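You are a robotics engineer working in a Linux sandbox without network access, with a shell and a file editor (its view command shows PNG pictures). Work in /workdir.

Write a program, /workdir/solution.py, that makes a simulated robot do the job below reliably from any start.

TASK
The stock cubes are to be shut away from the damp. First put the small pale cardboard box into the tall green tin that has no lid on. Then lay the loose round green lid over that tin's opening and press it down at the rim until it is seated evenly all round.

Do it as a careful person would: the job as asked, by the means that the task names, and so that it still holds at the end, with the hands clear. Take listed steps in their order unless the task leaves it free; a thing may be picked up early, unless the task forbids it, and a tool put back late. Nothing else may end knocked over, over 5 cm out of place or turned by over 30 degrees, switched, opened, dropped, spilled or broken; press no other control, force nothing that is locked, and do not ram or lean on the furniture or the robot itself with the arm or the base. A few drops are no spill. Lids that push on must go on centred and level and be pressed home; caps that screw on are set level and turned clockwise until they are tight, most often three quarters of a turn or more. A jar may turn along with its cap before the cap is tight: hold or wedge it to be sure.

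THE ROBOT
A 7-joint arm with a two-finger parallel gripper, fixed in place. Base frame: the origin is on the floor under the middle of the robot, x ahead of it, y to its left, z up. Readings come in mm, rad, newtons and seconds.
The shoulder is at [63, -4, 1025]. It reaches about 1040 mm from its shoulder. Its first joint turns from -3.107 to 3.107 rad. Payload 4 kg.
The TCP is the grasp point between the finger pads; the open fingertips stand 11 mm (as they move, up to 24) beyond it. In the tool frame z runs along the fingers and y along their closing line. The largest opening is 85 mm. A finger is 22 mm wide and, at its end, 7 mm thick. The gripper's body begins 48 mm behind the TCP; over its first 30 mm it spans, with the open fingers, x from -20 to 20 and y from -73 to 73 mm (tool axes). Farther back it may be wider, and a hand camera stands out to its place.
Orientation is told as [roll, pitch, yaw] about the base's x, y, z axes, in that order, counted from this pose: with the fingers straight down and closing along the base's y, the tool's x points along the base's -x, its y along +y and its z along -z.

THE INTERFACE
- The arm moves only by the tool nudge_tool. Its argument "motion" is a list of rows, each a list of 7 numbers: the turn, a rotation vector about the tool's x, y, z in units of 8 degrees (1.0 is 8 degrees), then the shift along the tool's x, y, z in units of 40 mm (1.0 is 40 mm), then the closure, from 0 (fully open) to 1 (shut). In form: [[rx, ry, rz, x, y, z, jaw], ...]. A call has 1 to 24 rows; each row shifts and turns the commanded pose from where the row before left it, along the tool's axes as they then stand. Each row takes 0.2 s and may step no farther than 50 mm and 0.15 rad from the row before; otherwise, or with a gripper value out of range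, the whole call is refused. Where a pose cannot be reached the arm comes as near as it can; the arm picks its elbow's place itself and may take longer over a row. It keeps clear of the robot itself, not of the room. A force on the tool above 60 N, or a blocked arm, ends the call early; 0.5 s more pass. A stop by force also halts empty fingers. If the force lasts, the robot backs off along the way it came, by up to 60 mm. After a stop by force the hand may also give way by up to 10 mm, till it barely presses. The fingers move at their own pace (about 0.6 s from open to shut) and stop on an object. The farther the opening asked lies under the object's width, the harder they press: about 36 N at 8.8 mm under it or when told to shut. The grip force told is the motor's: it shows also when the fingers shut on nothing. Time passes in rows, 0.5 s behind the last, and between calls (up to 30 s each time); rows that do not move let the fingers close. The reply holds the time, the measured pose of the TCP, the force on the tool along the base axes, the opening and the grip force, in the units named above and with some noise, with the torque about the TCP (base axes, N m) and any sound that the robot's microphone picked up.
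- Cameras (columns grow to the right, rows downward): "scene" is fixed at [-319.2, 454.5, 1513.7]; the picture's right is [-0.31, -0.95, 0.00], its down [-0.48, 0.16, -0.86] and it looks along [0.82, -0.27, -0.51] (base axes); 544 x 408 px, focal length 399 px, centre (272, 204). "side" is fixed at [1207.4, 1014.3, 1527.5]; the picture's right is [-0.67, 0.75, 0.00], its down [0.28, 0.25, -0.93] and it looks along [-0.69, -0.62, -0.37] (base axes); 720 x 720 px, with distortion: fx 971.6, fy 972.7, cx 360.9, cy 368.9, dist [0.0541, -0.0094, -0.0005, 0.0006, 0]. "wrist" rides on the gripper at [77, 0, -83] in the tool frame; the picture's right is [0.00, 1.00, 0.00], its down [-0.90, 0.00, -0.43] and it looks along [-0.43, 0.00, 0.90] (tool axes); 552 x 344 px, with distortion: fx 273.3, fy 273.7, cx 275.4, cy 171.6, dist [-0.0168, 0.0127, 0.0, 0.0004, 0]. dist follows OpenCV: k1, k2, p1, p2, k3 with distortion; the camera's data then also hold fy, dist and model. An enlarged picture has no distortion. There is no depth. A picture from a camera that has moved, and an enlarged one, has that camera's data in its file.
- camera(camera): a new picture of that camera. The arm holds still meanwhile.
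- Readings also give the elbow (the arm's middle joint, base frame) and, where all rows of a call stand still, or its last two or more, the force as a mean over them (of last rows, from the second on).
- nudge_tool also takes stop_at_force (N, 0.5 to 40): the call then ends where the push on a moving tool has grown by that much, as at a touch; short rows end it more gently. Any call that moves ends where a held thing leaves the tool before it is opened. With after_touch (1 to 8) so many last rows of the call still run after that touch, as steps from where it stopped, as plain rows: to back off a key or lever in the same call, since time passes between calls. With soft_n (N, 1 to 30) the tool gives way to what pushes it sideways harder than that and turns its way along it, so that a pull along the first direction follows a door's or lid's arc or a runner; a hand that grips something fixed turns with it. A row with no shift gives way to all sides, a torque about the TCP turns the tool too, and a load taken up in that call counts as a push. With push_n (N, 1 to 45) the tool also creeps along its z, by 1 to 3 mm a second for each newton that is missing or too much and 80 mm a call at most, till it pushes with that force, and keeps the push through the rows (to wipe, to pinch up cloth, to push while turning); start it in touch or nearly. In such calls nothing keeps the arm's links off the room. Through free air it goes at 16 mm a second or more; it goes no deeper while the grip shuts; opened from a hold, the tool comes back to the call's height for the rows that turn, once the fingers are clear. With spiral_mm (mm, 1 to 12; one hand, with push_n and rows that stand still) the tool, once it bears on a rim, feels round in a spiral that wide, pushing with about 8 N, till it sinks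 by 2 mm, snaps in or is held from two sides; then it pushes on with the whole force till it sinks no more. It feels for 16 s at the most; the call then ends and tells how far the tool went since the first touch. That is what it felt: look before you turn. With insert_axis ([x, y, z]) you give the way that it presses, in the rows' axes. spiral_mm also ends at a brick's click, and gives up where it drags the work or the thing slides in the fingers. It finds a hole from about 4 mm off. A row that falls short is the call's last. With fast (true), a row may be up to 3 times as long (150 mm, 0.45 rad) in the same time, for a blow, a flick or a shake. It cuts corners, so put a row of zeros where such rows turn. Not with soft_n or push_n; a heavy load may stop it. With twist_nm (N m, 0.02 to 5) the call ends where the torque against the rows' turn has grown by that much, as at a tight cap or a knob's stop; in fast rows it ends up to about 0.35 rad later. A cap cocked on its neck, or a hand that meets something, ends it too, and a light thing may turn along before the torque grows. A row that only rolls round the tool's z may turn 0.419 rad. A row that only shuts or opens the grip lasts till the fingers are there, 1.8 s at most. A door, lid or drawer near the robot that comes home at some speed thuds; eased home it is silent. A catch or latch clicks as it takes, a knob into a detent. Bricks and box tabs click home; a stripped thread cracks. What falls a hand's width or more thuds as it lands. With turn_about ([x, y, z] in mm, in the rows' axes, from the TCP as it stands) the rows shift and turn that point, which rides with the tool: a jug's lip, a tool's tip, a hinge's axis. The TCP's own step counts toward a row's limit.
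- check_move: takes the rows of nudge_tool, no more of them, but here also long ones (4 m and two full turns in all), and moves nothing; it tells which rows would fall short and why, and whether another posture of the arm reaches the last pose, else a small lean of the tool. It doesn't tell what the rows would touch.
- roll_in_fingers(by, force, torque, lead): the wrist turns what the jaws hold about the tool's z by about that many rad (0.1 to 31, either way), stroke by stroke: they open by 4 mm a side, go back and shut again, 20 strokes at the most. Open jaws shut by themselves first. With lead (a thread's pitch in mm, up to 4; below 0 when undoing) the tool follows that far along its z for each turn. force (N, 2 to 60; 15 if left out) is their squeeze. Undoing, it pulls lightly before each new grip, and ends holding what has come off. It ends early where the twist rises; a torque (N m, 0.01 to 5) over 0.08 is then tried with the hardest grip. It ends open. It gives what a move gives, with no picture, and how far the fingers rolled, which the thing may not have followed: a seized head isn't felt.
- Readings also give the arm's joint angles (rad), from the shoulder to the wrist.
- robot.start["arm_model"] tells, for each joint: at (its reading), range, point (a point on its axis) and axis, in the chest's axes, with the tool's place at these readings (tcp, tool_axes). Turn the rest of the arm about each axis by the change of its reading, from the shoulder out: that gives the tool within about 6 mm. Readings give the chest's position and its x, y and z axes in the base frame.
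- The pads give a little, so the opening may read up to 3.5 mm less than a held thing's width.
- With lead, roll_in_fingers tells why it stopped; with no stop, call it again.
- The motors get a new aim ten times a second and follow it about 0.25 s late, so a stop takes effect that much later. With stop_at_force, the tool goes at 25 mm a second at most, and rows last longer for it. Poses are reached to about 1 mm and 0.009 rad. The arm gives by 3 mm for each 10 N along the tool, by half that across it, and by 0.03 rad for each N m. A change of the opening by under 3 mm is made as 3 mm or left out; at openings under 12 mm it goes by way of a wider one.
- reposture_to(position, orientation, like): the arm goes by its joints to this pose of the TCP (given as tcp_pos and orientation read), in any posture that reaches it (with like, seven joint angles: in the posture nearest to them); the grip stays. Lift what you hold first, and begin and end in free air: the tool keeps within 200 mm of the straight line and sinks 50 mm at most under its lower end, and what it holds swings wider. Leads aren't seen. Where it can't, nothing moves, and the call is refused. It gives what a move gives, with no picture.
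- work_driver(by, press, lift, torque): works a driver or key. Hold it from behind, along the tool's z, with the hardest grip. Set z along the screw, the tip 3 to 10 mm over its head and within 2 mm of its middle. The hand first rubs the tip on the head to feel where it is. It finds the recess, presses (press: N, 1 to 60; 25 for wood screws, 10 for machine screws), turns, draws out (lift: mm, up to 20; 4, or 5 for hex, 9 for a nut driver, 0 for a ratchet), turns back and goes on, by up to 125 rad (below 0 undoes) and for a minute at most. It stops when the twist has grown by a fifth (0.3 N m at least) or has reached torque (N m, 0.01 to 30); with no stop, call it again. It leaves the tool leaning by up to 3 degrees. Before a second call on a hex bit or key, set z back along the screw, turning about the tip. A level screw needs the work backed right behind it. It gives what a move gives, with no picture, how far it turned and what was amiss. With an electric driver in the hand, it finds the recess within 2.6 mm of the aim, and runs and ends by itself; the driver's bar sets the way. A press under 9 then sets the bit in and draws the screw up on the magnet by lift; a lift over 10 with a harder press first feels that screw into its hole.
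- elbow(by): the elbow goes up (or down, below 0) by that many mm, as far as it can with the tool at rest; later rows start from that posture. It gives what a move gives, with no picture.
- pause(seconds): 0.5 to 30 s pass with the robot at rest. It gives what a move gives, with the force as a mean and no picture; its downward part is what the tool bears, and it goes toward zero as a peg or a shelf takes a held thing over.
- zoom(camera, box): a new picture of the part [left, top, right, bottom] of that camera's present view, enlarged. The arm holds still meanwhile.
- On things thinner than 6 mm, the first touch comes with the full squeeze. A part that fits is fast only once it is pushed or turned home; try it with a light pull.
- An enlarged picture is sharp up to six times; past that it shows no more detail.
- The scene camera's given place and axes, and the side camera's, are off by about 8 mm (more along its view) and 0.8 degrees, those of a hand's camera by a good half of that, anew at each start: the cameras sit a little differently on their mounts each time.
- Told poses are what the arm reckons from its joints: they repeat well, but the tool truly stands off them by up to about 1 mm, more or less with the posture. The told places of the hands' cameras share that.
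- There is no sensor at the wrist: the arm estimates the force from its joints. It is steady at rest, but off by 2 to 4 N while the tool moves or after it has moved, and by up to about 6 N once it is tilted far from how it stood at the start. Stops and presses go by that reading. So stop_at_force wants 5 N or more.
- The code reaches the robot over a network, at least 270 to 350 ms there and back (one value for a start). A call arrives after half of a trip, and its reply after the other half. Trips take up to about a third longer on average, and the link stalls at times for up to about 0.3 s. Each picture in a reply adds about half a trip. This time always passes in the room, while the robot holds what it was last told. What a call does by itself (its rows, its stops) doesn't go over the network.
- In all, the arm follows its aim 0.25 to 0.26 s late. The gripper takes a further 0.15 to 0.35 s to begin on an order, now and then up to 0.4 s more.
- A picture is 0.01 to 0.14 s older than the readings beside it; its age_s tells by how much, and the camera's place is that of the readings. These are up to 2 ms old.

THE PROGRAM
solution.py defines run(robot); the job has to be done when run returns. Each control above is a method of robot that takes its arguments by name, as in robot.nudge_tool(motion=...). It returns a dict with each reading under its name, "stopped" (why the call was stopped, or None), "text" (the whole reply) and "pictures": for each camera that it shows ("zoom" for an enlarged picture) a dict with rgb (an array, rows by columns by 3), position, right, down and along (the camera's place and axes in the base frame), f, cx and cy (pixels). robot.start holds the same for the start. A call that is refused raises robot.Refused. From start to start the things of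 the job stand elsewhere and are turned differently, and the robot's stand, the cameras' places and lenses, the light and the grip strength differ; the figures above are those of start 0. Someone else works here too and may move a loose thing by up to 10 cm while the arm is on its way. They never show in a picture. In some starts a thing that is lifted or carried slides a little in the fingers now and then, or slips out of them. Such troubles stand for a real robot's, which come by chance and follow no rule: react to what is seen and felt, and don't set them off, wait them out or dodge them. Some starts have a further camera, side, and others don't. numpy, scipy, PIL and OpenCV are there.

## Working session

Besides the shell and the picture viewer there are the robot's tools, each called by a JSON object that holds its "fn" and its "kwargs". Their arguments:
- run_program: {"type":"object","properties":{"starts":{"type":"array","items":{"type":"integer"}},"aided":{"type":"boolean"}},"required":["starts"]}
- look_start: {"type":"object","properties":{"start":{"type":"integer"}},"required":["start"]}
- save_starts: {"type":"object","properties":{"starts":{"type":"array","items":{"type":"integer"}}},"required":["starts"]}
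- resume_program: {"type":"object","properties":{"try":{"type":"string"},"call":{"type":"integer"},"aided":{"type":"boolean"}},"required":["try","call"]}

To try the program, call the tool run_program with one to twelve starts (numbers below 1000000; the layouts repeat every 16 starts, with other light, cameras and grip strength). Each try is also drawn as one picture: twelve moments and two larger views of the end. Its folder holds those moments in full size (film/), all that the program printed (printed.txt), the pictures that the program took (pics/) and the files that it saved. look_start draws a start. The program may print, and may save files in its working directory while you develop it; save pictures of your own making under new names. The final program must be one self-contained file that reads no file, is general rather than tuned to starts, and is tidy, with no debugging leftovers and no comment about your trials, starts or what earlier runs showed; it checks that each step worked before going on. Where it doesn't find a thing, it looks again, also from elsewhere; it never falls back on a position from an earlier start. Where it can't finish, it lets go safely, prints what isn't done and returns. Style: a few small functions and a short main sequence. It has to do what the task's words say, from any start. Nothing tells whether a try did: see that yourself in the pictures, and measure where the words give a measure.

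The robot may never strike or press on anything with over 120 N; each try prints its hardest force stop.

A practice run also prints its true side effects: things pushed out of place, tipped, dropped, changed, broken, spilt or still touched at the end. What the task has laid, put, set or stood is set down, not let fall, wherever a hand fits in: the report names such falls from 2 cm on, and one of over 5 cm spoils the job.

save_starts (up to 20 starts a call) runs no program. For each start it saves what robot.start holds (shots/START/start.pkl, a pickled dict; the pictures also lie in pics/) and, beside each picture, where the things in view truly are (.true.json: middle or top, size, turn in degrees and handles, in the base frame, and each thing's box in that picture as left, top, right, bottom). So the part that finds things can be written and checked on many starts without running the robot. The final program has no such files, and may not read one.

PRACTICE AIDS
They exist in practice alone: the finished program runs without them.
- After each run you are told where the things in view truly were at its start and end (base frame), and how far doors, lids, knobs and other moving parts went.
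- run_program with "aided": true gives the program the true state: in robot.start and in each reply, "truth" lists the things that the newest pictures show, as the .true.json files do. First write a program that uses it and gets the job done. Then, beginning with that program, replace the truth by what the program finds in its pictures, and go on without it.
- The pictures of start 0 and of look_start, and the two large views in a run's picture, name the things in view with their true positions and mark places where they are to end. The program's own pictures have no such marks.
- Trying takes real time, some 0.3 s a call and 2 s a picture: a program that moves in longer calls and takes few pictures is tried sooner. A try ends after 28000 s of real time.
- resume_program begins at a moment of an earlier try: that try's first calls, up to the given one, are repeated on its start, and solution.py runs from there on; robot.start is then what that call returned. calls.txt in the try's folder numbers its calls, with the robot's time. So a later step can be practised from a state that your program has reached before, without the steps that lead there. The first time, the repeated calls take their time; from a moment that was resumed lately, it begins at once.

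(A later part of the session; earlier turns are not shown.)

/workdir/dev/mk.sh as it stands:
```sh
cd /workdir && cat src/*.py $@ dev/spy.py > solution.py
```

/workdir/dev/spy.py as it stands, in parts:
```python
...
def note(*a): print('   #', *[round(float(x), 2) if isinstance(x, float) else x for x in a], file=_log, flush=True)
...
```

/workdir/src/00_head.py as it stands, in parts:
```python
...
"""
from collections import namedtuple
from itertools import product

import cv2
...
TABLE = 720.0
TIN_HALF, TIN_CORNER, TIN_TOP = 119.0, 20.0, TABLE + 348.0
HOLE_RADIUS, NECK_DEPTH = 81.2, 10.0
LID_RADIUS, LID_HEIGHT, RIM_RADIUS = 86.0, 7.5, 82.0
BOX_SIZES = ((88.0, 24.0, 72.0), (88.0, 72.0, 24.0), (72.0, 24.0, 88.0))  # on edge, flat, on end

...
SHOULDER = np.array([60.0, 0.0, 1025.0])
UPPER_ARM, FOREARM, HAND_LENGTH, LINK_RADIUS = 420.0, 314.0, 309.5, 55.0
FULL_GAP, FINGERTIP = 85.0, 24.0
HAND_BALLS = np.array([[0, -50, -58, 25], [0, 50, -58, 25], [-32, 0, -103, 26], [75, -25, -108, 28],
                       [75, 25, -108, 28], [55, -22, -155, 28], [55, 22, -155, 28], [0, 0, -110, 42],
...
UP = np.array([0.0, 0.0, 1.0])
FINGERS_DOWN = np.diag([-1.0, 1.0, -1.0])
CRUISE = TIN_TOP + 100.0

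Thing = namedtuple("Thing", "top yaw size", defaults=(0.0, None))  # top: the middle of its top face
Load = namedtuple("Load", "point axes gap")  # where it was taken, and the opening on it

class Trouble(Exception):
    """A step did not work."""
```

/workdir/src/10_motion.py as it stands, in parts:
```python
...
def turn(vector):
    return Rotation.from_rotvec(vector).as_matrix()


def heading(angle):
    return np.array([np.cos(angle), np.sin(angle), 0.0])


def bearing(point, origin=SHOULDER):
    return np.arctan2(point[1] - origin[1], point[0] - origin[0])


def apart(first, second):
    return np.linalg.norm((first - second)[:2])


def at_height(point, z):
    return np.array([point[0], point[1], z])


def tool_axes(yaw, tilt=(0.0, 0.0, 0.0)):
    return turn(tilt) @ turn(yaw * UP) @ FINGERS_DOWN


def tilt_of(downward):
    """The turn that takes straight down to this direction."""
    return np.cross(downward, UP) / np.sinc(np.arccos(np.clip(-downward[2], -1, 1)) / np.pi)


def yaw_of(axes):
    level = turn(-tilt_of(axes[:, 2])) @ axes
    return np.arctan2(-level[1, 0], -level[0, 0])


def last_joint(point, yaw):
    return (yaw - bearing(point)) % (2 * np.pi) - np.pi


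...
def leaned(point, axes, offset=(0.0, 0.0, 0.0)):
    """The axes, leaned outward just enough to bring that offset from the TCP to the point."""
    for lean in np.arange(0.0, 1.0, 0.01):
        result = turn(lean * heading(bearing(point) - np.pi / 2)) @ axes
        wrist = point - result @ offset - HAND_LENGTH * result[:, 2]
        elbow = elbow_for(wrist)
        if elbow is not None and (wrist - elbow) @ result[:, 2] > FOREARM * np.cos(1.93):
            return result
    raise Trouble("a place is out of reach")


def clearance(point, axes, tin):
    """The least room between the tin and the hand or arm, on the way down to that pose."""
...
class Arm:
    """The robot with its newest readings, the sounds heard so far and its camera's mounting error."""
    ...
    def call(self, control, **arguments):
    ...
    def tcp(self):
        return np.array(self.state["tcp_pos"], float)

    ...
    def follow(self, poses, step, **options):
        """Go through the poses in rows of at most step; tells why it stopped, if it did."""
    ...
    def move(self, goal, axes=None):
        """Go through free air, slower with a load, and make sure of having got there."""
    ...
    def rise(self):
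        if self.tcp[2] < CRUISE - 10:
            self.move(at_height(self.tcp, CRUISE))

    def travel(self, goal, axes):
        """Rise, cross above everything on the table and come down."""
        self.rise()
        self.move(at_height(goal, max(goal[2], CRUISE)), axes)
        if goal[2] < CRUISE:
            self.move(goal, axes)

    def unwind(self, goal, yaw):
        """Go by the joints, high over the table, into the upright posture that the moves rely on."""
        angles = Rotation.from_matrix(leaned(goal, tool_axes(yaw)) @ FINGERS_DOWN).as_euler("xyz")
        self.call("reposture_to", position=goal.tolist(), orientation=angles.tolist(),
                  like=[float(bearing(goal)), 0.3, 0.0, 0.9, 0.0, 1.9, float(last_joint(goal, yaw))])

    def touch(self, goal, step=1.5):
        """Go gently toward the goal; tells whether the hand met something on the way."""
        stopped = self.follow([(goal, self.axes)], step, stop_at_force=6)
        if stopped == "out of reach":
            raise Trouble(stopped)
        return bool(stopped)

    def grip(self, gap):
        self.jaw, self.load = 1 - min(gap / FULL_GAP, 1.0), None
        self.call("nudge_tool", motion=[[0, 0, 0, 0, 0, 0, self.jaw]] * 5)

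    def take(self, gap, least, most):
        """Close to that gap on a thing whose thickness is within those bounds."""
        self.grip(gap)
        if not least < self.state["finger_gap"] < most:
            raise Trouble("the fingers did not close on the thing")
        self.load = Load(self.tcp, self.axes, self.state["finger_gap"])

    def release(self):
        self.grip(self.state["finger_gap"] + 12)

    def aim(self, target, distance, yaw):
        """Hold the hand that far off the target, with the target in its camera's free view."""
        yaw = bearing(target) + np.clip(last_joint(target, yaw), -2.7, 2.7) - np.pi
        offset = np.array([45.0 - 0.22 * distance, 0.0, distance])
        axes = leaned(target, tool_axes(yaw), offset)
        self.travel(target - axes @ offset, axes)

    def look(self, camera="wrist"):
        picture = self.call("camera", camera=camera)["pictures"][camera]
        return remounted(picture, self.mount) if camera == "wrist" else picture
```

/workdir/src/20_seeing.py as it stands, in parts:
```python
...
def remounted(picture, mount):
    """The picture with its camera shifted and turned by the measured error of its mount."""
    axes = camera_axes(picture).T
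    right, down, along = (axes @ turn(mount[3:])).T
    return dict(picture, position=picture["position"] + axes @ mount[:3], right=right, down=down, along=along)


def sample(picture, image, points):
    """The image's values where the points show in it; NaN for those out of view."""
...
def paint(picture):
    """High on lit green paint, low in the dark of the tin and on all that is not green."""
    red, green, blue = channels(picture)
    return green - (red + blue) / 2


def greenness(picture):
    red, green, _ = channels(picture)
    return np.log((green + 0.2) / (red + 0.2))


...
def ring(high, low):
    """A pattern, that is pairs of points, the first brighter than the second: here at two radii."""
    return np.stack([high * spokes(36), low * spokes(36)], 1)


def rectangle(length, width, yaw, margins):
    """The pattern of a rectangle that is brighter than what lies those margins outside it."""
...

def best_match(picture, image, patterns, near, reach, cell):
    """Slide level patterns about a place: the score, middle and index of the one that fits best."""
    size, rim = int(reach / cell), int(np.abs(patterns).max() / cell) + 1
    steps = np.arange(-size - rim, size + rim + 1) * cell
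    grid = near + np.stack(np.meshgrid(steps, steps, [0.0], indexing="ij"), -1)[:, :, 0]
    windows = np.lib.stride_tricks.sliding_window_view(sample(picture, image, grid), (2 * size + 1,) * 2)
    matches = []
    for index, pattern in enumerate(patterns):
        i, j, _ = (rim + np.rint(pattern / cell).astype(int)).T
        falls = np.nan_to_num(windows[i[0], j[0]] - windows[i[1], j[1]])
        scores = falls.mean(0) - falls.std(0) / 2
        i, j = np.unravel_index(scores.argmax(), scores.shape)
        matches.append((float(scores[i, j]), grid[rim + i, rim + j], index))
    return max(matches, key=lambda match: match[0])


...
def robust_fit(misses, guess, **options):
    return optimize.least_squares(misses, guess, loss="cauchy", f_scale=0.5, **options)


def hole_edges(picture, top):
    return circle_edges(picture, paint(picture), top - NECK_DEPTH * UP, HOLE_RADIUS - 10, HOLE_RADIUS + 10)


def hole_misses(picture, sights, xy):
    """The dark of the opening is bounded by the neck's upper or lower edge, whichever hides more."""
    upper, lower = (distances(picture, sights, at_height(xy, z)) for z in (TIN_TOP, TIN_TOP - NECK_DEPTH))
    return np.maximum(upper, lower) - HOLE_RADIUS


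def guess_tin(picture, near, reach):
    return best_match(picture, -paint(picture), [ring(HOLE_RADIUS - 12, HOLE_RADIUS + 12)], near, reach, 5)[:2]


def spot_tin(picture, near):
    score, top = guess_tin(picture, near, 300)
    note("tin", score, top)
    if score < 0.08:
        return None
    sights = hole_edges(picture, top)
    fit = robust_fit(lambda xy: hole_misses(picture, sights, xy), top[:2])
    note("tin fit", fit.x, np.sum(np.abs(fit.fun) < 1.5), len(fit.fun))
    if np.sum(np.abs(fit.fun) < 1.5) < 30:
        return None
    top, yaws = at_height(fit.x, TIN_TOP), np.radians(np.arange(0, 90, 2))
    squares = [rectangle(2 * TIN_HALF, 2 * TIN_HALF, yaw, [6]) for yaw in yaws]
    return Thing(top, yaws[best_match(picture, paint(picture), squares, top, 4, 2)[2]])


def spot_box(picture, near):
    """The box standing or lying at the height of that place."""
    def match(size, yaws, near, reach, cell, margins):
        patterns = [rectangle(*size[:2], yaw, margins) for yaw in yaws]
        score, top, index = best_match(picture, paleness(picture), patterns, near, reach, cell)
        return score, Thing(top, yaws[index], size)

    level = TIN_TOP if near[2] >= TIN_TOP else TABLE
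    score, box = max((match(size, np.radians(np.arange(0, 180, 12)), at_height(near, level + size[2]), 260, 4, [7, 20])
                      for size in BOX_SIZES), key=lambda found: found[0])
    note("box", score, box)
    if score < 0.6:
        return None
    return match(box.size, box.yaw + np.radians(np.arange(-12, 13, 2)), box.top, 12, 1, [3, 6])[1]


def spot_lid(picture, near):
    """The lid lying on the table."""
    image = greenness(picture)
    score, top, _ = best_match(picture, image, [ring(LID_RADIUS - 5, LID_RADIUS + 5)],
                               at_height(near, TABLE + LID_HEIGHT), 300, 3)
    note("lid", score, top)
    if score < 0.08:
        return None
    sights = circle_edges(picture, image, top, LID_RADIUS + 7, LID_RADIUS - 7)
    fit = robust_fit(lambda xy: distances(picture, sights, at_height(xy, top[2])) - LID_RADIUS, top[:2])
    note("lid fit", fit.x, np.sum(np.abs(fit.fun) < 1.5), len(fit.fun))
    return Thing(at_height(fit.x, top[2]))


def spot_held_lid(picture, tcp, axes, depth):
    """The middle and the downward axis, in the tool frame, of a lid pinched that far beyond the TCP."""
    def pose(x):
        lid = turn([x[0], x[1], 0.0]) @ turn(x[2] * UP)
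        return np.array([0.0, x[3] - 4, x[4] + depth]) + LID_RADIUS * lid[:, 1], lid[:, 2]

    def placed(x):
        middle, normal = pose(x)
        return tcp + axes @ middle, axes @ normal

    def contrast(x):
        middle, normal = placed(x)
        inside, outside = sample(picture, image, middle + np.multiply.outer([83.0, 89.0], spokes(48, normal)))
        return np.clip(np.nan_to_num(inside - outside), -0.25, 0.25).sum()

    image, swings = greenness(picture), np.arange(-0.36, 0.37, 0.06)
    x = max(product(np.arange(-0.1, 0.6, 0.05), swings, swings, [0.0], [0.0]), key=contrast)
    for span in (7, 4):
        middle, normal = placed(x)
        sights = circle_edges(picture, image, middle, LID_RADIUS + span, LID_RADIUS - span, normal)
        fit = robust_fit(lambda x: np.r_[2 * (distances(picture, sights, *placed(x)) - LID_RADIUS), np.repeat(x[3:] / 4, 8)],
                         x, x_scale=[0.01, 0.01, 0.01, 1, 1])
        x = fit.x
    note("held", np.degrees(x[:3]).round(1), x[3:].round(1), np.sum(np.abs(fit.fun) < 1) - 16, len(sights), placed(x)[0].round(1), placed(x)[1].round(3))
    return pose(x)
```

```bash
cd /workdir && cp -r src src_old && python - <<'EOF'
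import re
h=open('src/00_head.py').read()
h=h.replace("from collections import namedtuple\n","from collections import namedtuple\nfrom contextlib import suppress\n")
h=h.replace("LID_RADIUS, LID_HEIGHT, RIM_RADIUS = 86.0, 7.5, 82.0\n","LID_RADIUS, LID_HEIGHT, RIM_RADIUS, GROOVE_RADIUS = 86.0, 7.5, 82.0, 73.0\nLAID_DEPTH, HOME_DEPTH = 2.9, 4.9  # of the lid's floor under the tin's top: loose in the neck, and pressed home\n")
h=h.replace("BOX_SIZES = ((88.0, 24.0, 72.0), (88.0, 72.0, 24.0), (72.0, 24.0, 88.0))  # on edge, flat, on end","BOX_SIZES = ((88.0, 24.0, 72.0), (88.0, 72.0, 24.0))  # on edge and flat")
h=h.replace('''    """A step did not work."""
''','''    """A step did not work."""


class OutOfReach(Trouble):
    """The arm has no good posture for a pose."""
''')
open('src/00_head.py','w').write(h)

m=open('src/10_motion.py').read()
m=m.replace('raise Trouble("a place is out of reach")','raise OutOfReach("a place is out of reach")')
open('src/10_motion.py','w').write(m)

s=open('src/20_seeing.py').read()
a=s.index('def spot_tin'); b=s.index('def spot_box')
s=s[:a]+'''def spot_outline(picture, near, reach):
    """The tin, by the square outline of its top."""
    yaws = np.radians(np.arange(0, 90, 2))
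    squares = [rectangle(2 * TIN_HALF, 2 * TIN_HALF, yaw, [6]) for yaw in yaws]
    score, top, index = best_match(picture, paint(picture), squares, near, reach, 2)
    note("outline", score, top - near)
    return Thing(top, yaws[index])


def spot_tin(picture, near):
    """The open tin, by the edge of its opening."""
    for reach in (30, 300):
        score, top = guess_tin(picture, near, reach)
        sights = hole_edges(picture, top)
        note("tin", score, top)
        if score > 0.03 and len(sights) >= 45:
            fit = robust_fit(lambda xy: hole_misses(picture, sights, xy), top[:2])
            note("tin fit", fit.x, np.sum(np.abs(fit.fun) < 2.5), len(fit.fun))
            if np.sum(np.abs(fit.fun) < 2.5) >= max(45, 0.65 * len(sights)):
                top = at_height(fit.x, TIN_TOP)
                return Thing(top, spot_outline(picture, top, 4).yaw)
    return None


'''+s[b:]
s=s.replace('''    if score < 0.6:
        return None''','''    if score < 0.7:
        return None''')
s=s.replace('''def spot_lid(picture, near):''','''def shows_box(picture, tin):
    """Whether a patch of other colour shows on the tin's plain floor."""
    floor = sample(picture, greenness(picture), level_grid(at_height(tin.top, TABLE + 40), 30, 2))
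    patches = ndimage.gaussian_filter(floor, 1.5) - ndimage.median_filter(floor, 25)
    note("inside", np.percentile(np.abs(patches), 99))
    return np.percentile(np.abs(patches), 99) > 0.035


def spot_lid(picture, near):''')
s=s.replace('''def spot_held_lid(''','''def spot_laid_lid(picture, tin):
    """The lid lying on the tin, by the dark groove inside its rim."""
    score, top, _ = best_match(picture, paint(picture), [ring(GROOVE_RADIUS - 10, GROOVE_RADIUS)], tin.top, 120, 1.5)
    note("laid lid", score, guess_tin(picture, tin.top, 30)[0], top - tin.top)
    return Thing(top) if score > max(0.05, 0.35 * guess_tin(picture, tin.top, 30)[0]) else None


def spot_held_lid(''')
s=s.replace('''def best_match(''','''def level_grid(middle, cells, cell):
    steps = np.arange(-cells, cells + 1) * cell
    return middle + np.stack(np.meshgrid(steps, steps, [0.0], indexing="ij"), -1)[:, :, 0]


def best_match(''')
s=s.replace('''    steps = np.arange(-size - rim, size + rim + 1) * cell
    grid = near + np.stack(np.meshgrid(steps, steps, [0.0], indexing="ij"), -1)[:, :, 0]
''','''    grid = level_grid(near, size + rim, cell)
''')
open('src/20_seeing.py','w').write(s)
EOF
cat > src/30_job.py <<'EOF'

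# ---------------------------------------------------------------- finding

def tin_places(arm, near):
    yield near
    yield guess_tin(arm.look("scene"), near, 400)[1]
    for swing in (0.0, 0.5, -0.5, 1.0, -1.0, 1.5, -1.5):
        yield at_height(SHOULDER + 480 * heading(bearing(near) + swing), TIN_TOP)


def find_tin(arm, near, yaw):
    """The open tin, measured from right above. Looks near the place first, then all round."""
    for place in tin_places(arm, near):
        with suppress(OutOfReach):
            for _ in range(3):
                arm.aim(place, 125, bearing(place) + yaw)
                tin = spot_tin(arm.look(), place)
                if tin is None:
                    break
                if apart(tin.top, place) < 25:
                    return tin
                place = tin.top
    raise Trouble("the open tin is nowhere to be seen")


def calibrate(arm, tin):
    """Measure how the hand camera sits on its mount, from four views of the tin's opening."""
    arm.mount, views = np.zeros(6), []
    for yaw, distance in ((-1.0, 160), (-2.4, 105), (-3.9, 160), (-5.2, 105)):
        arm.aim(tin.top + 30 * heading(bearing(tin.top) + yaw - np.pi / 2), distance, bearing(tin.top) + yaw)
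        picture = arm.look()
        views.append((picture, hole_edges(picture, guess_tin(picture, tin.top, 150)[1])))

    def misses(x):
        edges = [hole_misses(remounted(picture, x[2:] * MOUNT_SPREAD), sights, x[:2]) for picture, sights in views]
        return np.concatenate(edges + [x[2:] / 2] * 4)

    fit = robust_fit(misses, np.r_[tin.top[:2], np.zeros(6)])
    note("cal", fit.x.round(2), np.mean(np.abs(fit.fun) < 1))
    if np.mean(np.abs(fit.fun) < 1) < 0.75:
        raise Trouble("the hand camera's views of the tin do not agree")
    arm.mount = fit.x[2:] * MOUNT_SPREAD
    return Thing(at_height(fit.x, TIN_TOP), tin.yaw)


def survey(arm, _):
    guesses = [guess_tin(picture, at_height(SHOULDER, TIN_TOP), 800) for picture in arm.robot.start["pictures"].values()]
    near = max(guesses, key=lambda guess: guess[0])[1]
    arm.unwind(at_height(SHOULDER + 420 * heading(bearing(near)), CRUISE + 60), bearing(near) - 1.0)
    return calibrate(arm, find_tin(arm, near, -1.0))


def search(arm, spot, tin, side):
    """Look down all round the tin, from the given side on, and at its top, until the thing shows."""
    around = [at_height(tin.top + radius * heading(bearing(tin.top) + side * angle), TABLE)
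              for radius, angle in SEARCH_PLACES]
    for place in around + [tin.top]:
        with suppress(OutOfReach):
            arm.aim(place, CRUISE + 52 - place[2], bearing(tin.top, place))
            thing = spot(arm.look(), place)
            if thing is not None:
                return thing
    return None


def rated(grasps, tin):
    """The grasps that the arm can make, each with a rating for its ease and its room to the tin."""
    for point, axes, awkward in grasps:
        with suppress(OutOfReach):
            axes = leaned(point, axes)
            room = clearance(point, axes, tin)
            if room > 4 and abs(last_joint(point, yaw_of(axes))) < 2.8:
                yield Grasp(point, axes, min(room, 30) + min(room, 60) / 20 - awkward - 40 * abs(axes[2, 1]))


def close_in(arm, thing, spot, grasps, tin):
    """Hover over the best grasp until a last look confirms the thing's place; gives both."""
    for _ in range(4):
        best = max(rated(grasps(thing), tin), key=lambda grasp: grasp.rating, default=None)
        if best is None:
            raise Trouble("the hand cannot get at it")
        note("grasp", clearance(best.point, best.axes, tin), best.rating, best.point, tilt_of(best.axes[:, 2]))
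        arm.travel(best.point + 90 * UP, best.axes)
        before, thing = thing, spot(arm.look(), thing.top)
        if thing is None:
            break
        alike = [grasp for grasp in rated(grasps(thing), tin)
                 if apart(grasp.point, best.point) < 15 and np.trace(grasp.axes.T @ best.axes) > 2.85]
        if alike and thing.size == before.size:
            return thing, max(alike, key=lambda grasp: np.trace(grasp.axes.T @ best.axes))
    raise Trouble("it is no longer where it was seen")


# ---------------------------------------------------------------- the box

def box_grasps(box):
    """Grips across the box from above, upright or leaning."""
    point = box.top - min(15, box.size[2] - 22) * UP
    for flip, pitch, roll in product((0, np.pi), (0, 0.25, -0.25, 0.5, -0.5), (0, 0.2, -0.2, 0.4, -0.4)):
        tilt = pitch * heading(box.yaw + np.pi / 2) + roll * heading(box.yaw)
        yield point, tool_axes(box.yaw + flip, tilt), 20 * abs(pitch) + 10 * abs(roll)


def take_box(arm, box, tin):
    box, (point, axes, _) = close_in(arm, box, spot_box, box_grasps, tin)
    width = box.size[1]
    arm.grip(width + 32)
    arm.move(point + 45 * UP, axes)
    if arm.touch(point, 4):
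        arm.move(arm.tcp + 6 * UP)
    if arm.tcp[2] > point[2] + 20:
        raise Trouble("the fingers met something on the way down to the box")
    arm.take(width - 7, width - 4, width + 10)
    arm.rise()


def drop_in(arm, tin):
    """Lower the box as deep as the hand fits through the neck and let go; tells if it was heard to land."""
    axes = tool_axes(bearing(tin.top) + 2.0)
    arm.move(at_height(tin.top, CRUISE), axes)
    arm.move(tin.top + 80 * UP, axes)
    if arm.touch(tin.top - 70 * UP, 5) and arm.tcp[2] > TIN_TOP:
        raise Trouble("the box met the tin on the way in")
    arm.sounds = ""
    arm.release()
    arm.rise()
    return "thud" in arm.sounds


def look_down(arm, tin, distance, yaw):
    arm.grip(FULL_GAP)
    arm.aim(tin.top, distance, bearing(tin.top) + yaw)
    return arm.look()


def stow_box(arm, tin):
    arm.grip(FULL_GAP)
    box, landed = search(arm, spot_box, tin, -1), False
    if box is not None:
        take_box(arm, box, tin)
        tin = find_tin(arm, tin.top, 2.0)
        landed = drop_in(arm, tin)
    if not (shows_box(look_down(arm, tin, 100, 2.0), tin) or landed):
        raise Trouble("the box is nowhere to be seen")
    return tin


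# ---------------------------------------------------------------- the lid

def lid_grasps(lid):
    """Pinches of the rim, with the lid lying along the tool's y."""
    for swing in (0, -0.4, 0.4, -0.8, 0.8, -1.2, 1.2, -1.6, -2.0):
        inward = bearing(lid.top) + swing
        yield lid.top - RIM_RADIUS * heading(inward) + PINCH_DEPTH * UP, tool_axes(inward - np.pi / 2), 5 * abs(swing)


def take_lid(arm, tin):
    lid = search(arm, spot_lid, tin, 1)
    if lid is None:
        raise Trouble("the lid is nowhere to be seen")
    lid, (point, axes, _) = close_in(arm, lid, spot_lid, lid_grasps, tin)
    arm.grip(28)
    arm.move(point + 15 * UP, axes)
    if not arm.touch(point - 8 * UP) or arm.tcp[2] > point[2] + 2:
        raise Trouble("the fingers did not come down astride the lid's rim")
    arm.move(arm.tcp + 3 * UP, axes)
    arm.take(0, 5, 13)
    arm.move(arm.tcp + 25 * UP)
    arm.move(at_height(arm.tcp + 25 * heading(bearing(lid.top, tin.top)), CRUISE))


def put_on(arm, tin):
    """Bring the held lid level over the opening and set it down there."""
    middle, normal = spot_held_lid(arm.look(), arm.tcp, arm.axes)
    tin = find_tin(arm, tin.top, -np.pi / 2)
    axes = tool_axes(bearing(tin.top) - np.pi / 2)
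    axes = turn(-tilt_of(axes @ normal)) @ axes
    point = tin.top - axes @ middle + OFFSET()
    arm.move(point + 40 * UP, axes)
    arm.move(point + 18 * UP, axes)
    touched = arm.touch(point - 2 * UP)
    note("laid", touched, arm.tcp - point)
    arm.release()
    arm.move(arm.tcp + 30 * UP)
    return tin


def push(arm, force, **options):
    """Bear down with the shut fingertips; gives the height of their lowest edge."""
    arm.call("nudge_tool", motion=[[0, 0, 0, 0, 0, 0, arm.jaw]] * 8, push_n=force, **options)
    return arm.tcp[2] + FINGERTIP * arm.axes[2, 2] - np.abs(arm.axes[2, :2]) @ TIP_HALF_SIZE


def bear_on(arm, place):
    """Set the shut fingertips lightly on a place of the tin's top or the lid; gives its height."""
    axes = leaned(place + 22 * UP, tool_axes(bearing(place) - np.pi / 2), (0.0, 0.0, FINGERTIP))
    for gap in (22, 12):
        arm.move(place + gap * UP - FINGERTIP * axes[:, 2], axes)
    height = push(arm, 8)
    if abs(height - TIN_TOP) > 10:
        back_off(arm)
        raise Trouble("the fingertips did not find the tin's top where it was seen")
    return height


def back_off(arm):
    arm.call("nudge_tool", motion=[[0, 0, 0, 0, 0, -0.3, arm.jaw]] * 4)


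def press(arm, place, shift=None):
    """Press the lid firmly there, after sliding it by the shift and, if it rides on the neck, working it in."""
    height = bear_on(arm, place)
    if shift is not None:
        arm.follow([(arm.tcp + shift, arm.axes)], 4, push_n=8)
        height = push(arm, 8)
    first = height
    if height > place[2] - LAID_DEPTH + 0.8:
        note("spiral", push(arm, 20, spiral_mm=5) - place[2])
    push(arm, 20)
    height = push(arm, 38)
    force = arm.state["force"]
    back_off(arm)
    note("pressed", first - place[2], height - place[2], force, "snap" in arm.sounds)
    return place[2] - height


def lay_lid(arm, tin):
    for _ in range(5):
        picture = look_down(arm, tin, 170, -np.pi / 2)
        outline = spot_outline(picture, tin.top, 110)
        tin = outline if apart(outline.top, tin.top) > 8 else tin
        lid = spot_laid_lid(picture, tin)
        if lid is None:
            take_lid(arm, tin)
            tin = put_on(arm, tin)
        elif apart(lid.top, tin.top) > 5:
            arm.grip(0)
            press(arm, lid.top, tin.top - lid.top)
        else:
            return tin
    raise Trouble("the lid would not come to lie over the opening")


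def seat_lid(arm, tin):
    """Press all round the rim until the lid has snapped in and lies at its full depth everywhere."""
    arm.grip(0)
    corners = np.array([heading(tin.yaw + np.pi / 4 + k * np.pi / 2) for k in range(4)])
    heights = []
    for corner in corners:
        heights.append(bear_on(arm, tin.top + CORNER_RADIUS * corner))
        back_off(arm)
    note("plate", np.array(heights) - TIN_TOP)
    levels = np.mean(heights) + (heights - np.roll(heights, 2)) / 2 * PRESS_RADIUS / CORNER_RADIUS
    places = [at_height(tin.top + PRESS_RADIUS * corner, level) for corner, level in zip(corners, levels)]
    for _ in range(3):
        depths = [press(arm, place) for place in places]
        if "snap" in arm.sounds and min(depths) > HOME_DEPTH - 1:
            arm.rise()
            look_down(arm, tin, 170, -np.pi / 2)
            return tin
    raise Trouble("the lid does not lie at its full depth all round")


# ---------------------------------------------------------------- the job

def let_go(arm):
    """Set any load down where it was taken, and lift the hand clear."""
    with suppress(Trouble):
        if arm.load:
            point, axes, _ = arm.load
            arm.travel(point + 50 * UP, axes)
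            arm.touch(point, 3)
    with suppress(Trouble):
        arm.release()
        arm.rise()


def persist(step, arm, tin):
    for tries_left in reversed(range(4)):
        try:
            return step(arm, tin)
        except Trouble as trouble:
            note("TROUBLE", trouble)
            let_go(arm)
            if not tries_left:
                raise


def run(robot):
    steps = {"find the tin": survey, "put the box into the tin": stow_box,
             "lay the lid on": lay_lid, "press the lid home": seat_lid}
    arm, tin = Arm(robot), None
    for index, step in enumerate(steps.values()):
        try:
            tin = persist(step, arm, tin)
        except Trouble as trouble:
            print(f"Not done: {', '.join(list(steps)[index:])} ({trouble}).")
            return
    print("The box is in the tin, and the lid is seated all round.")
EOF
python - <<'EOF'
h=open('/workdir/src/00_head.py').read()
h=h.replace("FULL_GAP, FINGERTIP = 85.0, 24.0\n","FULL_GAP, FINGERTIP, TIP_HALF_SIZE = 85.0, 24.0, (11.0, 7.0)\nMOUNT_SPREAD = np.array([4.0, 4.0, 4.0, 0.008, 0.008, 0.008])  # likely shift and turn of the hand camera\n")
h=h.replace("CRUISE = TIN_TOP + 100.0\n","""
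# The work.
CRUISE = TIN_TOP + 100.0
PINCH_DEPTH = 20.0  # of the lid's top beyond the TCP
PRESS_RADIUS, CORNER_RADIUS = 61.0, 112.0  # the fingertips just inside the lid's rim, and on the tin beside it
SEARCH_PLACES = ((290, 1.4), (290, 2.1), (290, 0.7), (520, 1.4), (290, -1.4), (290, -0.7), (290, -2.1),
                 (250, 0.0), (520, -1.4), (520, 2.0), (520, -2.0))  # distance and direction from the tin
""")
h=h.replace('Load = namedtuple','Grasp = namedtuple("Grasp", "point axes rating")\nLoad = namedtuple')
open('/workdir/src/00_head.py','w').write(h)
s=open('/workdir/src/20_seeing.py').read()
s=s.replace("def spot_held_lid(picture, tcp, axes, depth):","def spot_held_lid(picture, tcp, axes):").replace("of a lid pinched that far beyond the TCP","of the lid pinched by its rim").replace("x[4] + depth","x[4] + PINCH_DEPTH")
open('/workdir/src/20_seeing.py','w').write(s)
EOF
echo 'def OFFSET(): return np.zeros(3)' >> dev/spy.py
cat > dev/rep.py <<'EOF'
import sys,glob,re
for d in sorted(glob.glob(f'runs/{sys.argv[1]}_start*'),key=lambda x:int(x.split('start')[1])):
    if len(sys.argv)>2 and d.split('start')[1] not in sys.argv[2:]: continue
    L=open(d+'/log.txt').read().split('\n'); out=[]; lid=None
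    for l in L:
        m=re.search(r"\('lid', (\[.*?\]), [-\d.]+, (\d+)\)",l)
        if m: lid=(m.group(1).replace('.0','').replace(',',''),m.group(2))
        if 'heard' in l and not l.startswith('   #'): out.append('{%s@%s}'%(re.search(r'heard: ([^\']*)',l).group(1),l.split()[0]))
        if not l.startswith('   #'): continue
        w=l[5:]; v=w.replace('[',' ').replace(']',' ').replace(',',' ').split()
        if w.startswith('cal'): out.append('cal '+v[-1])
        elif w.startswith(('tin fit','lid fit')): out.append('('+'/'.join(v[-2:])+')')
        elif w.startswith(('tin','lid ','box')): out.append(v[0][0]+v[1])
        elif w.startswith('outline'):
            if max(abs(float(v[2])),abs(float(v[3])))>4: out.append('OUTLINE '+w[8:])
        elif w.startswith('grasp'): out.append('room%d'%float(v[1]))
        elif w.startswith('laid lid'): out.append('on %s/%s(%.0f,%.0f)'%(v[2],v[3],float(v[4]),float(v[5]))+(' T%s'%lid[0] if lid and float(v[2])>.1 else ''))
        elif w.startswith('pressed'): out.append('%.1f>%.1f'%(float(v[1]),float(v[2])))
        elif w.startswith('held'): out.append('held '+' '.join(v[1:8]))
        elif w.startswith('laid'): out.append('laid%s %.1f'%('' if v[1]=='True' else ' NOTOUCH',float(v[4])))
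        elif w.startswith('plate'): out.append('plate '+' '.join('%.1f'%float(x) for x in v[1:]))
        else: out.append('| '+w)
    print(d.split('start')[1]+':',re.sub(r' +',' ',' '.join(out)),'END',*(lid or []))
EOF
cat > dev/e14.py <<'EOF'
TOPS = np.array([[480.6, 330, -65], [364.3, 371.7, -146], [459, 308.5, -16], [453, 382, 135], [432, 278, 46], [594, 292, -60], [417, 346.8, 83]])
def run(robot):
    arm = Arm(robot); arm.jaw = 1.0
    t = TOPS[np.argmin(np.linalg.norm(TOPS[:, :2] - (arm.tcp + 21 * heading(bearing(arm.tcp) + np.pi / 2))[:2], axis=1))]
    tin = lay_lid(arm, Thing(at_height(t, TIN_TOP), np.radians(t[2])))
    seat_lid(arm, tin)
EOF
sh dev/mk.sh dev/e14.py; python -c "import ast;ast.parse(open('solution.py').read())"
```

```text
(no output)
```

{"fn": "resume_program", "kwargs": {"try": "runs/032_start18", "call": 87, "aided": true}}

```text
start 18: the program ran to its end; ended at 271 s after 49 calls; force stops 0; side effects: none; picture: runs/038_start18/film.png
truly, at the start (base frame, mm): stock cube box middle [576.0, 213.0, 756.0], turned -34.0 degrees; stained cracker tin middle [453.0, 382.0, 894.0], turned 135.0 degrees
truly, at the end (base frame, mm): stained cracker tin middle [454.0, 386.0, 894.0], turned 134.0 degrees; stained tin lid middle [455.0, 386.0, 1066.0], turned 111.0 degrees
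```

{"fn": "resume_program", "kwargs": {"try": "runs/032_start23", "call": 76, "aided": true}}

```text
start 23: the program crashed; ended at 465 s after 106 calls; force stops 0; side effects: none; picture: runs/039_start23/film.png
truly, at the start (base frame, mm): stock cube box middle [683.0, 219.0, 756.0], turned -29.0 degrees; stained cracker tin middle [364.0, 371.0, 894.0], turned -146.0 degrees
truly, at the end (base frame, mm): stained cracker tin middle [360.0, 376.0, 894.0], turned -159.0 degrees; stained tin lid middle [360.0, 372.0, 1069.0], turned 94.0 degrees
Traceback (most recent call last):
  File "solution.py", line 802, in _run
    return _main(spy)
  File "solution.py", line 771, in run
    seat_lid(arm, tin)
    ~~~~~~~~^^^^^^^^^^
  File "solution.py", line 727, in seat_lid
    raise Trouble("the lid does not lie at its full depth all round")
<run_path>.Trouble: the lid does not lie at its full depth all round
```

{"fn": "resume_program", "kwargs": {"try": "runs/032_start16", "call": 72, "aided": true}}

```text
start 16: the program crashed; ended at 442 s after 99 calls; force stops 0; side effects: old tin/cap is still touched; picture: runs/040_start16/film.png
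truly, at the start (base frame, mm): stock cube box middle [550.0, 127.0, 756.0], turned -119.0 degrees; stained cracker tin middle [482.0, 329.0, 895.0], turned -65.0 degrees
truly, at the end (base frame, mm): stained cracker tin middle [481.0, 322.0, 894.0], turned -66.0 degrees; stained tin lid middle [491.0, 327.0, 1070.0], turned 112.0 degrees; drying rice cake middle [626.0, 471.0, 727.0], turned 109.0 degrees; drying rice cake middle [671.0, 426.0, 727.0], turned -159.0 degrees; drying rice cake middle [582.0, 516.0, 727.0], turned 153.0 degrees
Traceback (most recent call last):
  File "solution.py", line 802, in _run
    return _main(spy)
  File "solution.py", line 771, in run
    seat_lid(arm, tin)
    ~~~~~~~~^^^^^^^^^^
  File "solution.py", line 727, in seat_lid
    raise Trouble("the lid does not lie at its full depth all round")
<run_path>.Trouble: the lid does not lie at its full depth all round
```

```bash
cd /workdir && for n in 038 039 040; do python dev/rep.py $n; done
```

```text
18: on 0.13/0.16(0,0) T[452 382 1068] plate -0.5 -0.7 -1.6 -0.9 -3.4>-5.1 {snap@32} -3.1>-5.5 -4.4>-5.0 | spiral -4.74 -0.8>-5.4 END [455 386 1066] 0
23: on 0.17/0.26(0,0) T[362 372 1070] plate 0.2 -0.1 -0.3 -0.3 -2.9>-3.8 | spiral -3.46 -1.3>-5.5 | spiral -4.31 -1.8>-5.0 | spiral -2.66 -0.6>-3.3 | spiral -0.11 2.5>-0.6 -2.4>-3.0 | spiral -4.69 -0.5>-5.3 | spiral -1.97 -0.7>-2.5 | spiral 0.36 2.4>-0.7 -2.5>-3.0 -4.6>-5.4 | spiral -2.18 0.8>-2.7 END [362 372 1070] 1
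16: on 0.14/0.18(-3,-2) T[480 331 1071] plate 1.6 1.6 0.5 0.3 -2.8>-4.2 | spiral -4.56 0.2>-5.0 -2.8>-4.2 | spiral 0.29 0.4>-0.8 | spiral -1.68 -1.0>-2.4 -3.0>-4.2 -3.1>-4.3 | spiral 0.25 0.2>-0.9 | spiral -1.91 -0.7>-2.5 -3.3>-4.2 | spiral 2.55 3.0>1.7 | spiral -16.58 -0.9>-39.9 END [480 331 1071] 2
```

```bash
cd /workdir && f() { grep -E "push|#" $1 | sed -E 's/J \[[^]]*\]//; s/nudge//; s/.motion.: //; s/seat_lid//; s/gap.*//' | cut -c1-150; }; f runs/039_start23/log.txt | sed -n '1,32p'; f runs/040_start16/log.txt | sed -n '3,32p'
```

```text
   # outline 0.24 [0. 0. 0.]
   # laid lid 0.17 0.26 [0. 0. 0.]
8 156.1 /bear_on/push  {8, 'push_n': 8} [342.5, 261.6, 1092.2] [0.0, 0.002, -0.829] F [3.4, 0.5, 2.7] 
12 163.3 /bear_on/push  {8, 'push_n': 8} [474.4, 350.0, 1091.9] [0.002, -0.002, -0.866] F [2.2, 0.4, 5.0] 
16 170.4 /bear_on/push  {8, 'push_n': 8} [385.2, 482.1, 1091.8] [0.004, 0.003, -0.59] F [0.4, 0.6, 5.5] 
22 179.8 /bear_on/push  {8, 'push_n': 8} [255.1, 392.9, 1091.8] [0.005, 0.002, -0.457] F [1.2, 0.5, 3.1] 
   # plate [ 0.18 -0.14 -0.26 -0.26]
26 186.6 /press/bear_on/push  {8, 'push_n': 8} [352.7, 312.5, 1089.1] [0.0, 0.002, -0.754] F [0.8, -2.2, 8.4] 
27 189.1 /press/push  {8, 'push_n': 20} [352.7, 312.4, 1088.8] [0.007, 0.004, -0.752] F [-0.3, -4.2, 20.5] 
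28 191.6 /press/push  {8, 'push_n': 38} [352.4, 312.3, 1088.4] [0.018, 0.007, -0.752] F [-0.8, -6.2, 38.3] 
   # pressed -2.92 -3.8 [-0.8, -6.2, 38.3] False
32 198.2 /press/bear_on/push  {8, 'push_n': 8} [424.7, 359.9, 1090.7] [0.007, -0.004, -0.79] F [1.0, 0.2, 1.9] 
33 215.7 /press/push  {8, 'push_n': 20, 'spiral_mm': 5} [427.9, 354.8, 1088.6] [0.015, 0.004, -0.789] F [-0.1, 3.7, 9.6] 
   # spiral -3.46
34 218.1 /press/push  {8, 'push_n': 20} [427.9, 354.4, 1087.5] [0.019, 0.004, -0.789] F [-1.5, 1.5, 19.2] 
35 220.6 /press/push  {8, 'push_n': 38} [427.8, 354.3, 1086.6] [0.033, -0.002, -0.789] F [-3.3, -0.5, 38.2] 
   # pressed -1.31 -5.55 [-3.3, -0.5, 38.2] False
40 229.1 /press/bear_on/push  {8, 'push_n': 8} [375.7, 431.5, 1090.0] [-0.002, 0.0, -0.627] F [1.0, 0.2, 2.4] 
41 246.5 /press/push  {8, 'push_n': 20, 'spiral_mm': 5} [378.0, 430.4, 1087.5] [0.0, -0.004, -0.625] F [-0.5, 7.2, 8.6] 
   # spiral -4.31
42 249.0 /press/push  {8, 'push_n': 20} [377.9, 430.3, 1087.2] [0.009, -0.009, -0.626] F [-0.4, 5.8, 20.2] 
43 251.4 /press/push  {8, 'push_n': 38} [377.7, 430.0, 1087.0] [0.023, -0.009, -0.626] F [-3.0, 4.4, 38.4] 
   # pressed -1.78 -5.01 [-3.0, 4.4, 38.4] False
47 258.1 /press/bear_on/push  {8, 'push_n': 8} [304.8, 383.8, 1091.3] [0.004, 0.002, -0.564] F [1.9, -0.3, 2.4] 
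48 275.5 /press/push  {8, 'push_n': 20, 'spiral_mm': 5} [310.4, 384.0, 1089.3] [0.01, 0.004, -0.581] F [-1.8, 4.2, 9.0] 
   # spiral -2.66
49 278.0 /press/push  {8, 'push_n': 20} [310.2, 383.8, 1089.0] [0.017, 0.0, -0.581] F [-2.2, 2.8, 21.0] 
50 280.4 /press/push  {8, 'push_n': 38} [310.1, 383.8, 1088.8] [0.026, -0.004, -0.581] F [-4.6, -0.6, 38.1] 
   # pressed -0.6 -3.27 [-4.6, -0.6, 38.1] False
54 287.1 /press/bear_on/push  {8, 'push_n': 8} [352.4, 312.3, 1094.6] [0.006, -0.003, -0.754] F [1.3, -0.2, 5.6] 
55 304.4 /press/push  {8, 'push_n': 20, 'spiral_mm': 5} [348.4, 309.8, 1092.2] [-0.002, -0.028, -0.764] F [2.9, -4.8, 10.7] 
   # spiral -0.11
7 154.3 /bear_on/push  {8, 'push_n': 8} [586.4, 291.1, 1093.8] [0.03, -0.004, -1.068] F [2.2, -0.7, 7.2] 
11 161.6 /bear_on/push  {8, 'push_n': 8} [517.3, 433.8, 1094.3] [0.113, 0.003, -0.812] F [2.1, -0.4, 8.3] 
15 168.8 /bear_on/push  {8, 'push_n': 8} [374.7, 368.4, 1092.5] [0.0, 0.005, -0.707] F [-2.8, -1.3, 7.7] 
19 176.1 /bear_on/push  {8, 'push_n': 8} [442.7, 225.1, 1092.4] [0.007, -0.002, -1.038] F [0.2, -1.6, 8.2] 
   # plate [1.56 1.63 0.45 0.33]
23 183.1 /press/bear_on/push  {8, 'push_n': 8} [539.3, 308.8, 1090.6] [0.005, 0.003, -1.002] F [2.0, -0.8, 7.0] 
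24 185.6 /press/push  {8, 'push_n': 20} [540.3, 308.1, 1090.1] [0.021, 0.007, -1.003] F [3.0, -1.5, 19.5] 
25 188.1 /press/push  {8, 'push_n': 38} [540.9, 307.3, 1089.5] [0.036, 0.011, -1.005] F [3.0, -3.6, 37.1] 
   # pressed -2.76 -4.15 [3.0, -3.6, 37.1] False
29 194.8 /press/bear_on/push  {8, 'push_n': 8} [500.8, 386.4, 1093.6] [0.007, 0.0, -0.85] F [0.2, -0.8, 6.7] 
30 212.7 /press/push  {8, 'push_n': 20, 'spiral_mm': 5} [503.0, 377.7, 1089.1] [0.009, -0.024, -0.842] F [1.3, -0.1, 15.9] 
   # spiral -4.56
31 215.2 /press/push  {8, 'push_n': 20} [503.0, 377.6, 1089.0] [0.012, -0.025, -0.841] F [1.0, -0.2, 19.6] 
32 217.7 /press/push  {8, 'push_n': 38} [502.6, 377.4, 1088.8] [0.03, -0.026, -0.843] F [-1.0, -2.3, 38.8] 
   # pressed 0.21 -5.02 [-1.0, -2.3, 38.8] False
36 224.5 /press/bear_on/push  {8, 'push_n': 8} [423.9, 350.8, 1089.9] [-0.005, 0.0, -0.801] F [1.2, -1.0, 1.0] 
37 227.0 /press/push  {8, 'push_n': 20} [422.9, 350.9, 1089.0] [0.011, -0.005, -0.802] F [-3.2, -3.1, 19.7] 
38 229.5 /press/push  {8, 'push_n': 38} [422.7, 350.8, 1088.8] [0.024, -0.012, -0.804] F [-6.1, -5.9, 38.8] 
   # pressed -2.82 -4.18 [-6.1, -5.9, 38.8] False
42 236.2 /press/bear_on/push  {8, 'push_n': 8} [459.9, 272.9, 1093.1] [0.005, -0.004, -0.974] F [0.3, -0.5, 8.1] 
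43 253.3 /press/push  {8, 'push_n': 20, 'spiral_mm': 5} [454.5, 276.9, 1093.0] [0.0, -0.007, -0.977] F [-2.0, -5.7, 8.3] 
   # spiral 0.29
44 255.8 /press/push  {8, 'push_n': 20} [455.7, 276.2, 1092.5] [0.009, -0.012, -0.977] F [-1.8, -6.5, 18.7] 
45 258.3 /press/push  {8, 'push_n': 38} [455.9, 275.9, 1092.2] [0.024, -0.018, -0.98] F [-2.2, -8.2, 39.3] 
   # pressed 0.39 -0.79 [-2.2, -8.2, 39.3] False
49 265.4 /press/bear_on/push  {8, 'push_n': 8} [538.8, 309.1, 1092.4] [0.009, -0.006, -0.996] F [1.8, -0.3, 7.3] 
50 282.4 /press/push  {8, 'push_n': 20, 'spiral_mm': 5} [540.3, 313.8, 1091.7] [0.005, -0.005, -1.012] F [-1.4, -3.2, 8.1] 
   # spiral -1.68
51 284.9 /press/push  {8, 'push_n': 20} [540.2, 313.7, 1091.4] [0.017, -0.009, -1.012] F [-2.0, -3.7, 20.1] 
52 287.4 /press/push  {8, 'push_n': 38} [539.9, 313.6, 1091.2] [0.035, -0.011, -1.012] F [-3.4, -4.9, 39.0] 
```

```bash
cd /workdir && python - <<'EOF'
s=open('src/30_job.py').read()
a=s.index('def push(arm'); b=s.index('# ---------------------------------------------------------------- the job')
s=s[:a]+'''def tip_height(arm):
    """The height of the lowest edge of the shut fingertips."""
    return arm.tcp[2] + FINGERTIP * arm.axes[2, 2] - np.abs(arm.axes[2, :2]) @ TIP_HALF_SIZE


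def feel(arm, place):
    """Set the shut fingertips lightly on a place of the tin's top or the lid; gives its height."""
    axes = leaned(place + 22 * UP, tool_axes(bearing(place) - np.pi / 2), (0.0, 0.0, FINGERTIP))
    tcp = place - FINGERTIP * axes[:, 2]
    arm.move(at_height(arm.tcp, max(arm.tcp[2], tcp[2] + 22)))
    arm.move(tcp + 22 * UP, axes)
    arm.move(tcp + 14 * UP, axes)
    if not arm.touch(tcp - 12 * UP):
        raise Trouble("the fingertips did not find the tin's top where it was seen")
    return tip_height(arm)


def press_home(arm):
    """Press firmly where the fingertips rest and back off; gives the height that they came down to."""
    arm.push(20)
    arm.push(38)
    height, force = tip_height(arm), arm.state["force"]
    arm.call("nudge_tool", motion=[[0, 0, 0, 0, 0, -0.3, arm.jaw]] * 4)
    note("force", force)
    return height


def work_in(arm, lid, tin):
    """With the fingertips on its middle, slide the lid over the opening and circle it into the neck."""
    arm.grip(0)
    note("middle", feel(arm, lid.top) - TIN_TOP)
    if apart(lid.top, tin.top) > 3:
        arm.follow([(arm.tcp + tin.top - lid.top, arm.axes)], 4, push_n=8)
    arm.push(20, spiral_mm=5)
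    note("spiral", tip_height(arm) - TIN_TOP)
    note("worked", press_home(arm) - TIN_TOP)


def lay_lid(arm, tin):
    for _ in range(5):
        picture = look_down(arm, tin, 170, -np.pi / 2)
        outline = spot_outline(picture, tin.top, 110)
        tin = outline if apart(outline.top, tin.top) > 5 else tin
        lid = spot_laid_lid(picture, tin)
        if lid is None:
            take_lid(arm, tin)
            tin = put_on(arm, tin)
        elif apart(lid.top, tin.top) > 5:
            work_in(arm, lid, tin)
        else:
            return tin
    raise Trouble("the lid would not come to lie over the opening")


def seat_lid(arm, tin):
    """Press all round the rim; the lid has to snap in and lie at its full depth everywhere."""
    arm.grip(0)
    corners = [heading(tin.yaw + np.pi / 4 + k * np.pi / 2) for k in range(4)]
    heights = np.array([feel(arm, tin.top + CORNER_RADIUS * corner) for corner in corners])
    levels = heights.mean() + (heights - np.roll(heights, 2)) / 2 * PRESS_RADIUS / CORNER_RADIUS
    note("plate", heights - TIN_TOP)
    for _ in range(3):
        depths = []
        for corner, level in zip(corners, levels):
            first = feel(arm, tin.top + PRESS_RADIUS * corner)
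            depths.append(level - press_home(arm))
            note("pressed", first - level, -depths[-1])
            if "snap" not in arm.sounds:
                work_in(arm, tin, tin)
                break
        if len(depths) == 4 and min(depths) > HOME_DEPTH - 1:
            arm.rise()
            look_down(arm, tin, 170, -np.pi / 2)
            return tin
    raise Trouble("the lid does not lie at its full depth all round")


'''+s[b:]
open('src/30_job.py','w').write(s)
m=open('src/10_motion.py').read()
m=m.replace('''    def grip(self, gap):''','''    def push(self, force, **options):
        self.call("nudge_tool", motion=[[0, 0, 0, 0, 0, 0, self.jaw]] * 8, push_n=force, **options)

    def grip(self, gap):''')
open('src/10_motion.py','w').write(m)
r=open('dev/rep.py').read()
r=r.replace("        elif w.startswith('held')","        elif w.startswith('force'): out.append('F%d'%(float(v[1])**2+float(v[2])**2)**.5)\n        elif w.startswith('held')")
open('dev/rep.py','w').write(r)
EOF
sh dev/mk.sh dev/e14.py
```

```text
(no output)
```

{"fn": "resume_program", "kwargs": {"try": "runs/032_start18", "call": 87, "aided": true}}

```text
start 18: the program crashed; ended at 366 s after 92 calls; force stops 0; side effects: none; picture: runs/041_start18/film.png
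truly, at the start (base frame, mm): stock cube box middle [576.0, 213.0, 756.0], turned -34.0 degrees; stained cracker tin middle [453.0, 382.0, 894.0], turned 135.0 degrees
truly, at the end (base frame, mm): stained cracker tin middle [453.0, 382.0, 894.0], turned 135.0 degrees; stained tin lid middle [453.0, 383.0, 1068.0], turned 110.0 degrees; drying rice cake middle [508.0, 589.0, 728.0], turned 157.0 degrees; drying rice cake middle [472.0, 626.0, 728.0], turned -71.0 degrees; drying rice cake middle [636.0, 461.0, 727.0], turned -159.0 degrees; drying rice cake middle [633.0, 549.0, 727.0], turned -34.0 degrees; drying rice cake middle [548.0, 638.0, 727.0], turned -153.0 degrees; drying rice cake middle [680.0, 417.0, 728.0], turned 59.0 degrees; drying rice cake middle [505.0, 665.0, 727.0], turned 157.0 degrees; drying rice cake middle [679.0, 501.0, 727.0], turned -150.0 degrees
Traceback (most recent call last):
  File "solution.py", line 806, in _run
    return _main(spy)
  File "solution.py", line 775, in run
    seat_lid(arm, tin)
    ~~~~~~~~^^^^^^^^^^
  File "solution.py", line 731, in seat_lid
    raise Trouble("the lid does not lie at its full depth all round")
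<run_path>.Trouble: the lid does not lie at its full depth all round
```

{"fn": "resume_program", "kwargs": {"try": "runs/032_start23", "call": 76, "aided": true}}

```text
start 23: the program ran to its end; ended at 301 s after 77 calls; force stops 0; side effects: none; picture: runs/042_start23/film.png
truly, at the start (base frame, mm): stock cube box middle [683.0, 219.0, 756.0], turned -29.0 degrees; stained cracker tin middle [364.0, 371.0, 894.0], turned -146.0 degrees
truly, at the end (base frame, mm): stained cracker tin middle [364.0, 372.0, 894.0], turned -146.0 degrees; stained tin lid middle [364.0, 372.0, 1067.0], turned 124.0 degrees
```

{"fn": "resume_program", "kwargs": {"try": "runs/032_start16", "call": 72, "aided": true}}

```text
start 16: the program crashed; ended at 349 s after 92 calls; force stops 0; side effects: none; picture: runs/043_start16/film.png
truly, at the start (base frame, mm): stock cube box middle [550.0, 127.0, 756.0], turned -119.0 degrees; stained cracker tin middle [482.0, 329.0, 895.0], turned -65.0 degrees
truly, at the end (base frame, mm): stained cracker tin middle [483.0, 329.0, 895.0], turned -65.0 degrees; stained tin lid middle [481.0, 328.0, 1068.0], turned 111.0 degrees; drying rice cake middle [671.0, 426.0, 727.0], turned -159.0 degrees; drying rice cake middle [626.0, 471.0, 727.0], turned 109.0 degrees; drying rice cake middle [582.0, 516.0, 727.0], turned 153.0 degrees
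Traceback (most recent call last):
  File "solution.py", line 806, in _run
    return _main(spy)
  File "solution.py", line 775, in run
    seat_lid(arm, tin)
    ~~~~~~~~^^^^^^^^^^
  File "solution.py", line 731, in seat_lid
    raise Trouble("the lid does not lie at its full depth all round")
<run_path>.Trouble: the lid does not lie at its full depth all round
```

{"fn": "resume_program", "kwargs": {"try": "runs/032_start27", "call": 71, "aided": true}}

```text
start 27: the program ran to its end; ended at 241 s after 52 calls; force stops 0; side effects: none; picture: runs/044_start27/film.png
truly, at the start (base frame, mm): stock cube box middle [716.0, 1.0, 756.0], turned -83.0 degrees; stained cracker tin middle [595.0, 293.0, 895.0], turned -60.0 degrees
truly, at the end (base frame, mm): stained cracker tin middle [595.0, 293.0, 895.0], turned -60.0 degrees; stained tin lid middle [594.0, 292.0, 1068.0], turned 104.0 degrees
truly, parts that move: dial turns from 0 (shut) to 355 (open) degrees: 0 at the start, 0 to 0 on the way, 0 at the end
```

```bash
cd /workdir && for n in 041 042 043 044; do python dev/rep.py $n; done
```

```text
18: on 0.13/0.16(0,0) T[452 382 1068] plate -0.5 -0.8 -1.2 -1.1 F5 -3.1>-5.1 | middle -3.7 {snap@33} | spiral -3.68 F8 | worked -4.46 F8 -2.8>-3.5 F6 -2.8>-3.7 F5 -2.7>-3.3 F3 -2.9>-3.3 F5 -2.9>-3.8 F6 -2.8>-3.4 F7 -2.7>-3.3 F5 -2.7>-3.5 END [452 382 1068] 0
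23: on 0.16/0.26(0,0) T[362 372 1070] plate 0.1 -0.1 -0.1 -0.0 F3 -2.5>-3.9 | middle -3.02 | spiral -3.22 {snap@43} F9 | worked -4.72 F5 -4.1>-4.8 F3 -4.0>-4.8 F3 -4.0>-4.6 F5 -4.3>-4.8 END [364 372 1067] 0
16: on 0.14/0.18(0,3) T[480 331 1071] plate 2.0 0.8 0.6 1.6 F2 0.2>-0.8 | middle 0.59 | spiral -1.65 {snap@35} F1 | worked -3.58 F6 -3.8>-4.8 F5 -4.2>-5.2 F4 -2.8>-3.1 F6 -3.9>-5.2 F3 -3.9>-4.6 F5 -4.1>-4.9 F3 -2.7>-3.1 F3 -4.2>-5.2 END [480 331 1071] 2
27: on 0.11/0.14(-2,3) T[593 292 1070] plate 1.1 0.4 0.1 0.8 {snap@27} F10 -2.6>-5.7 F4 -4.5>-5.7 F2 -4.5>-5.6 F10 -5.1>-6.8 END [594 292 1068] 1
```

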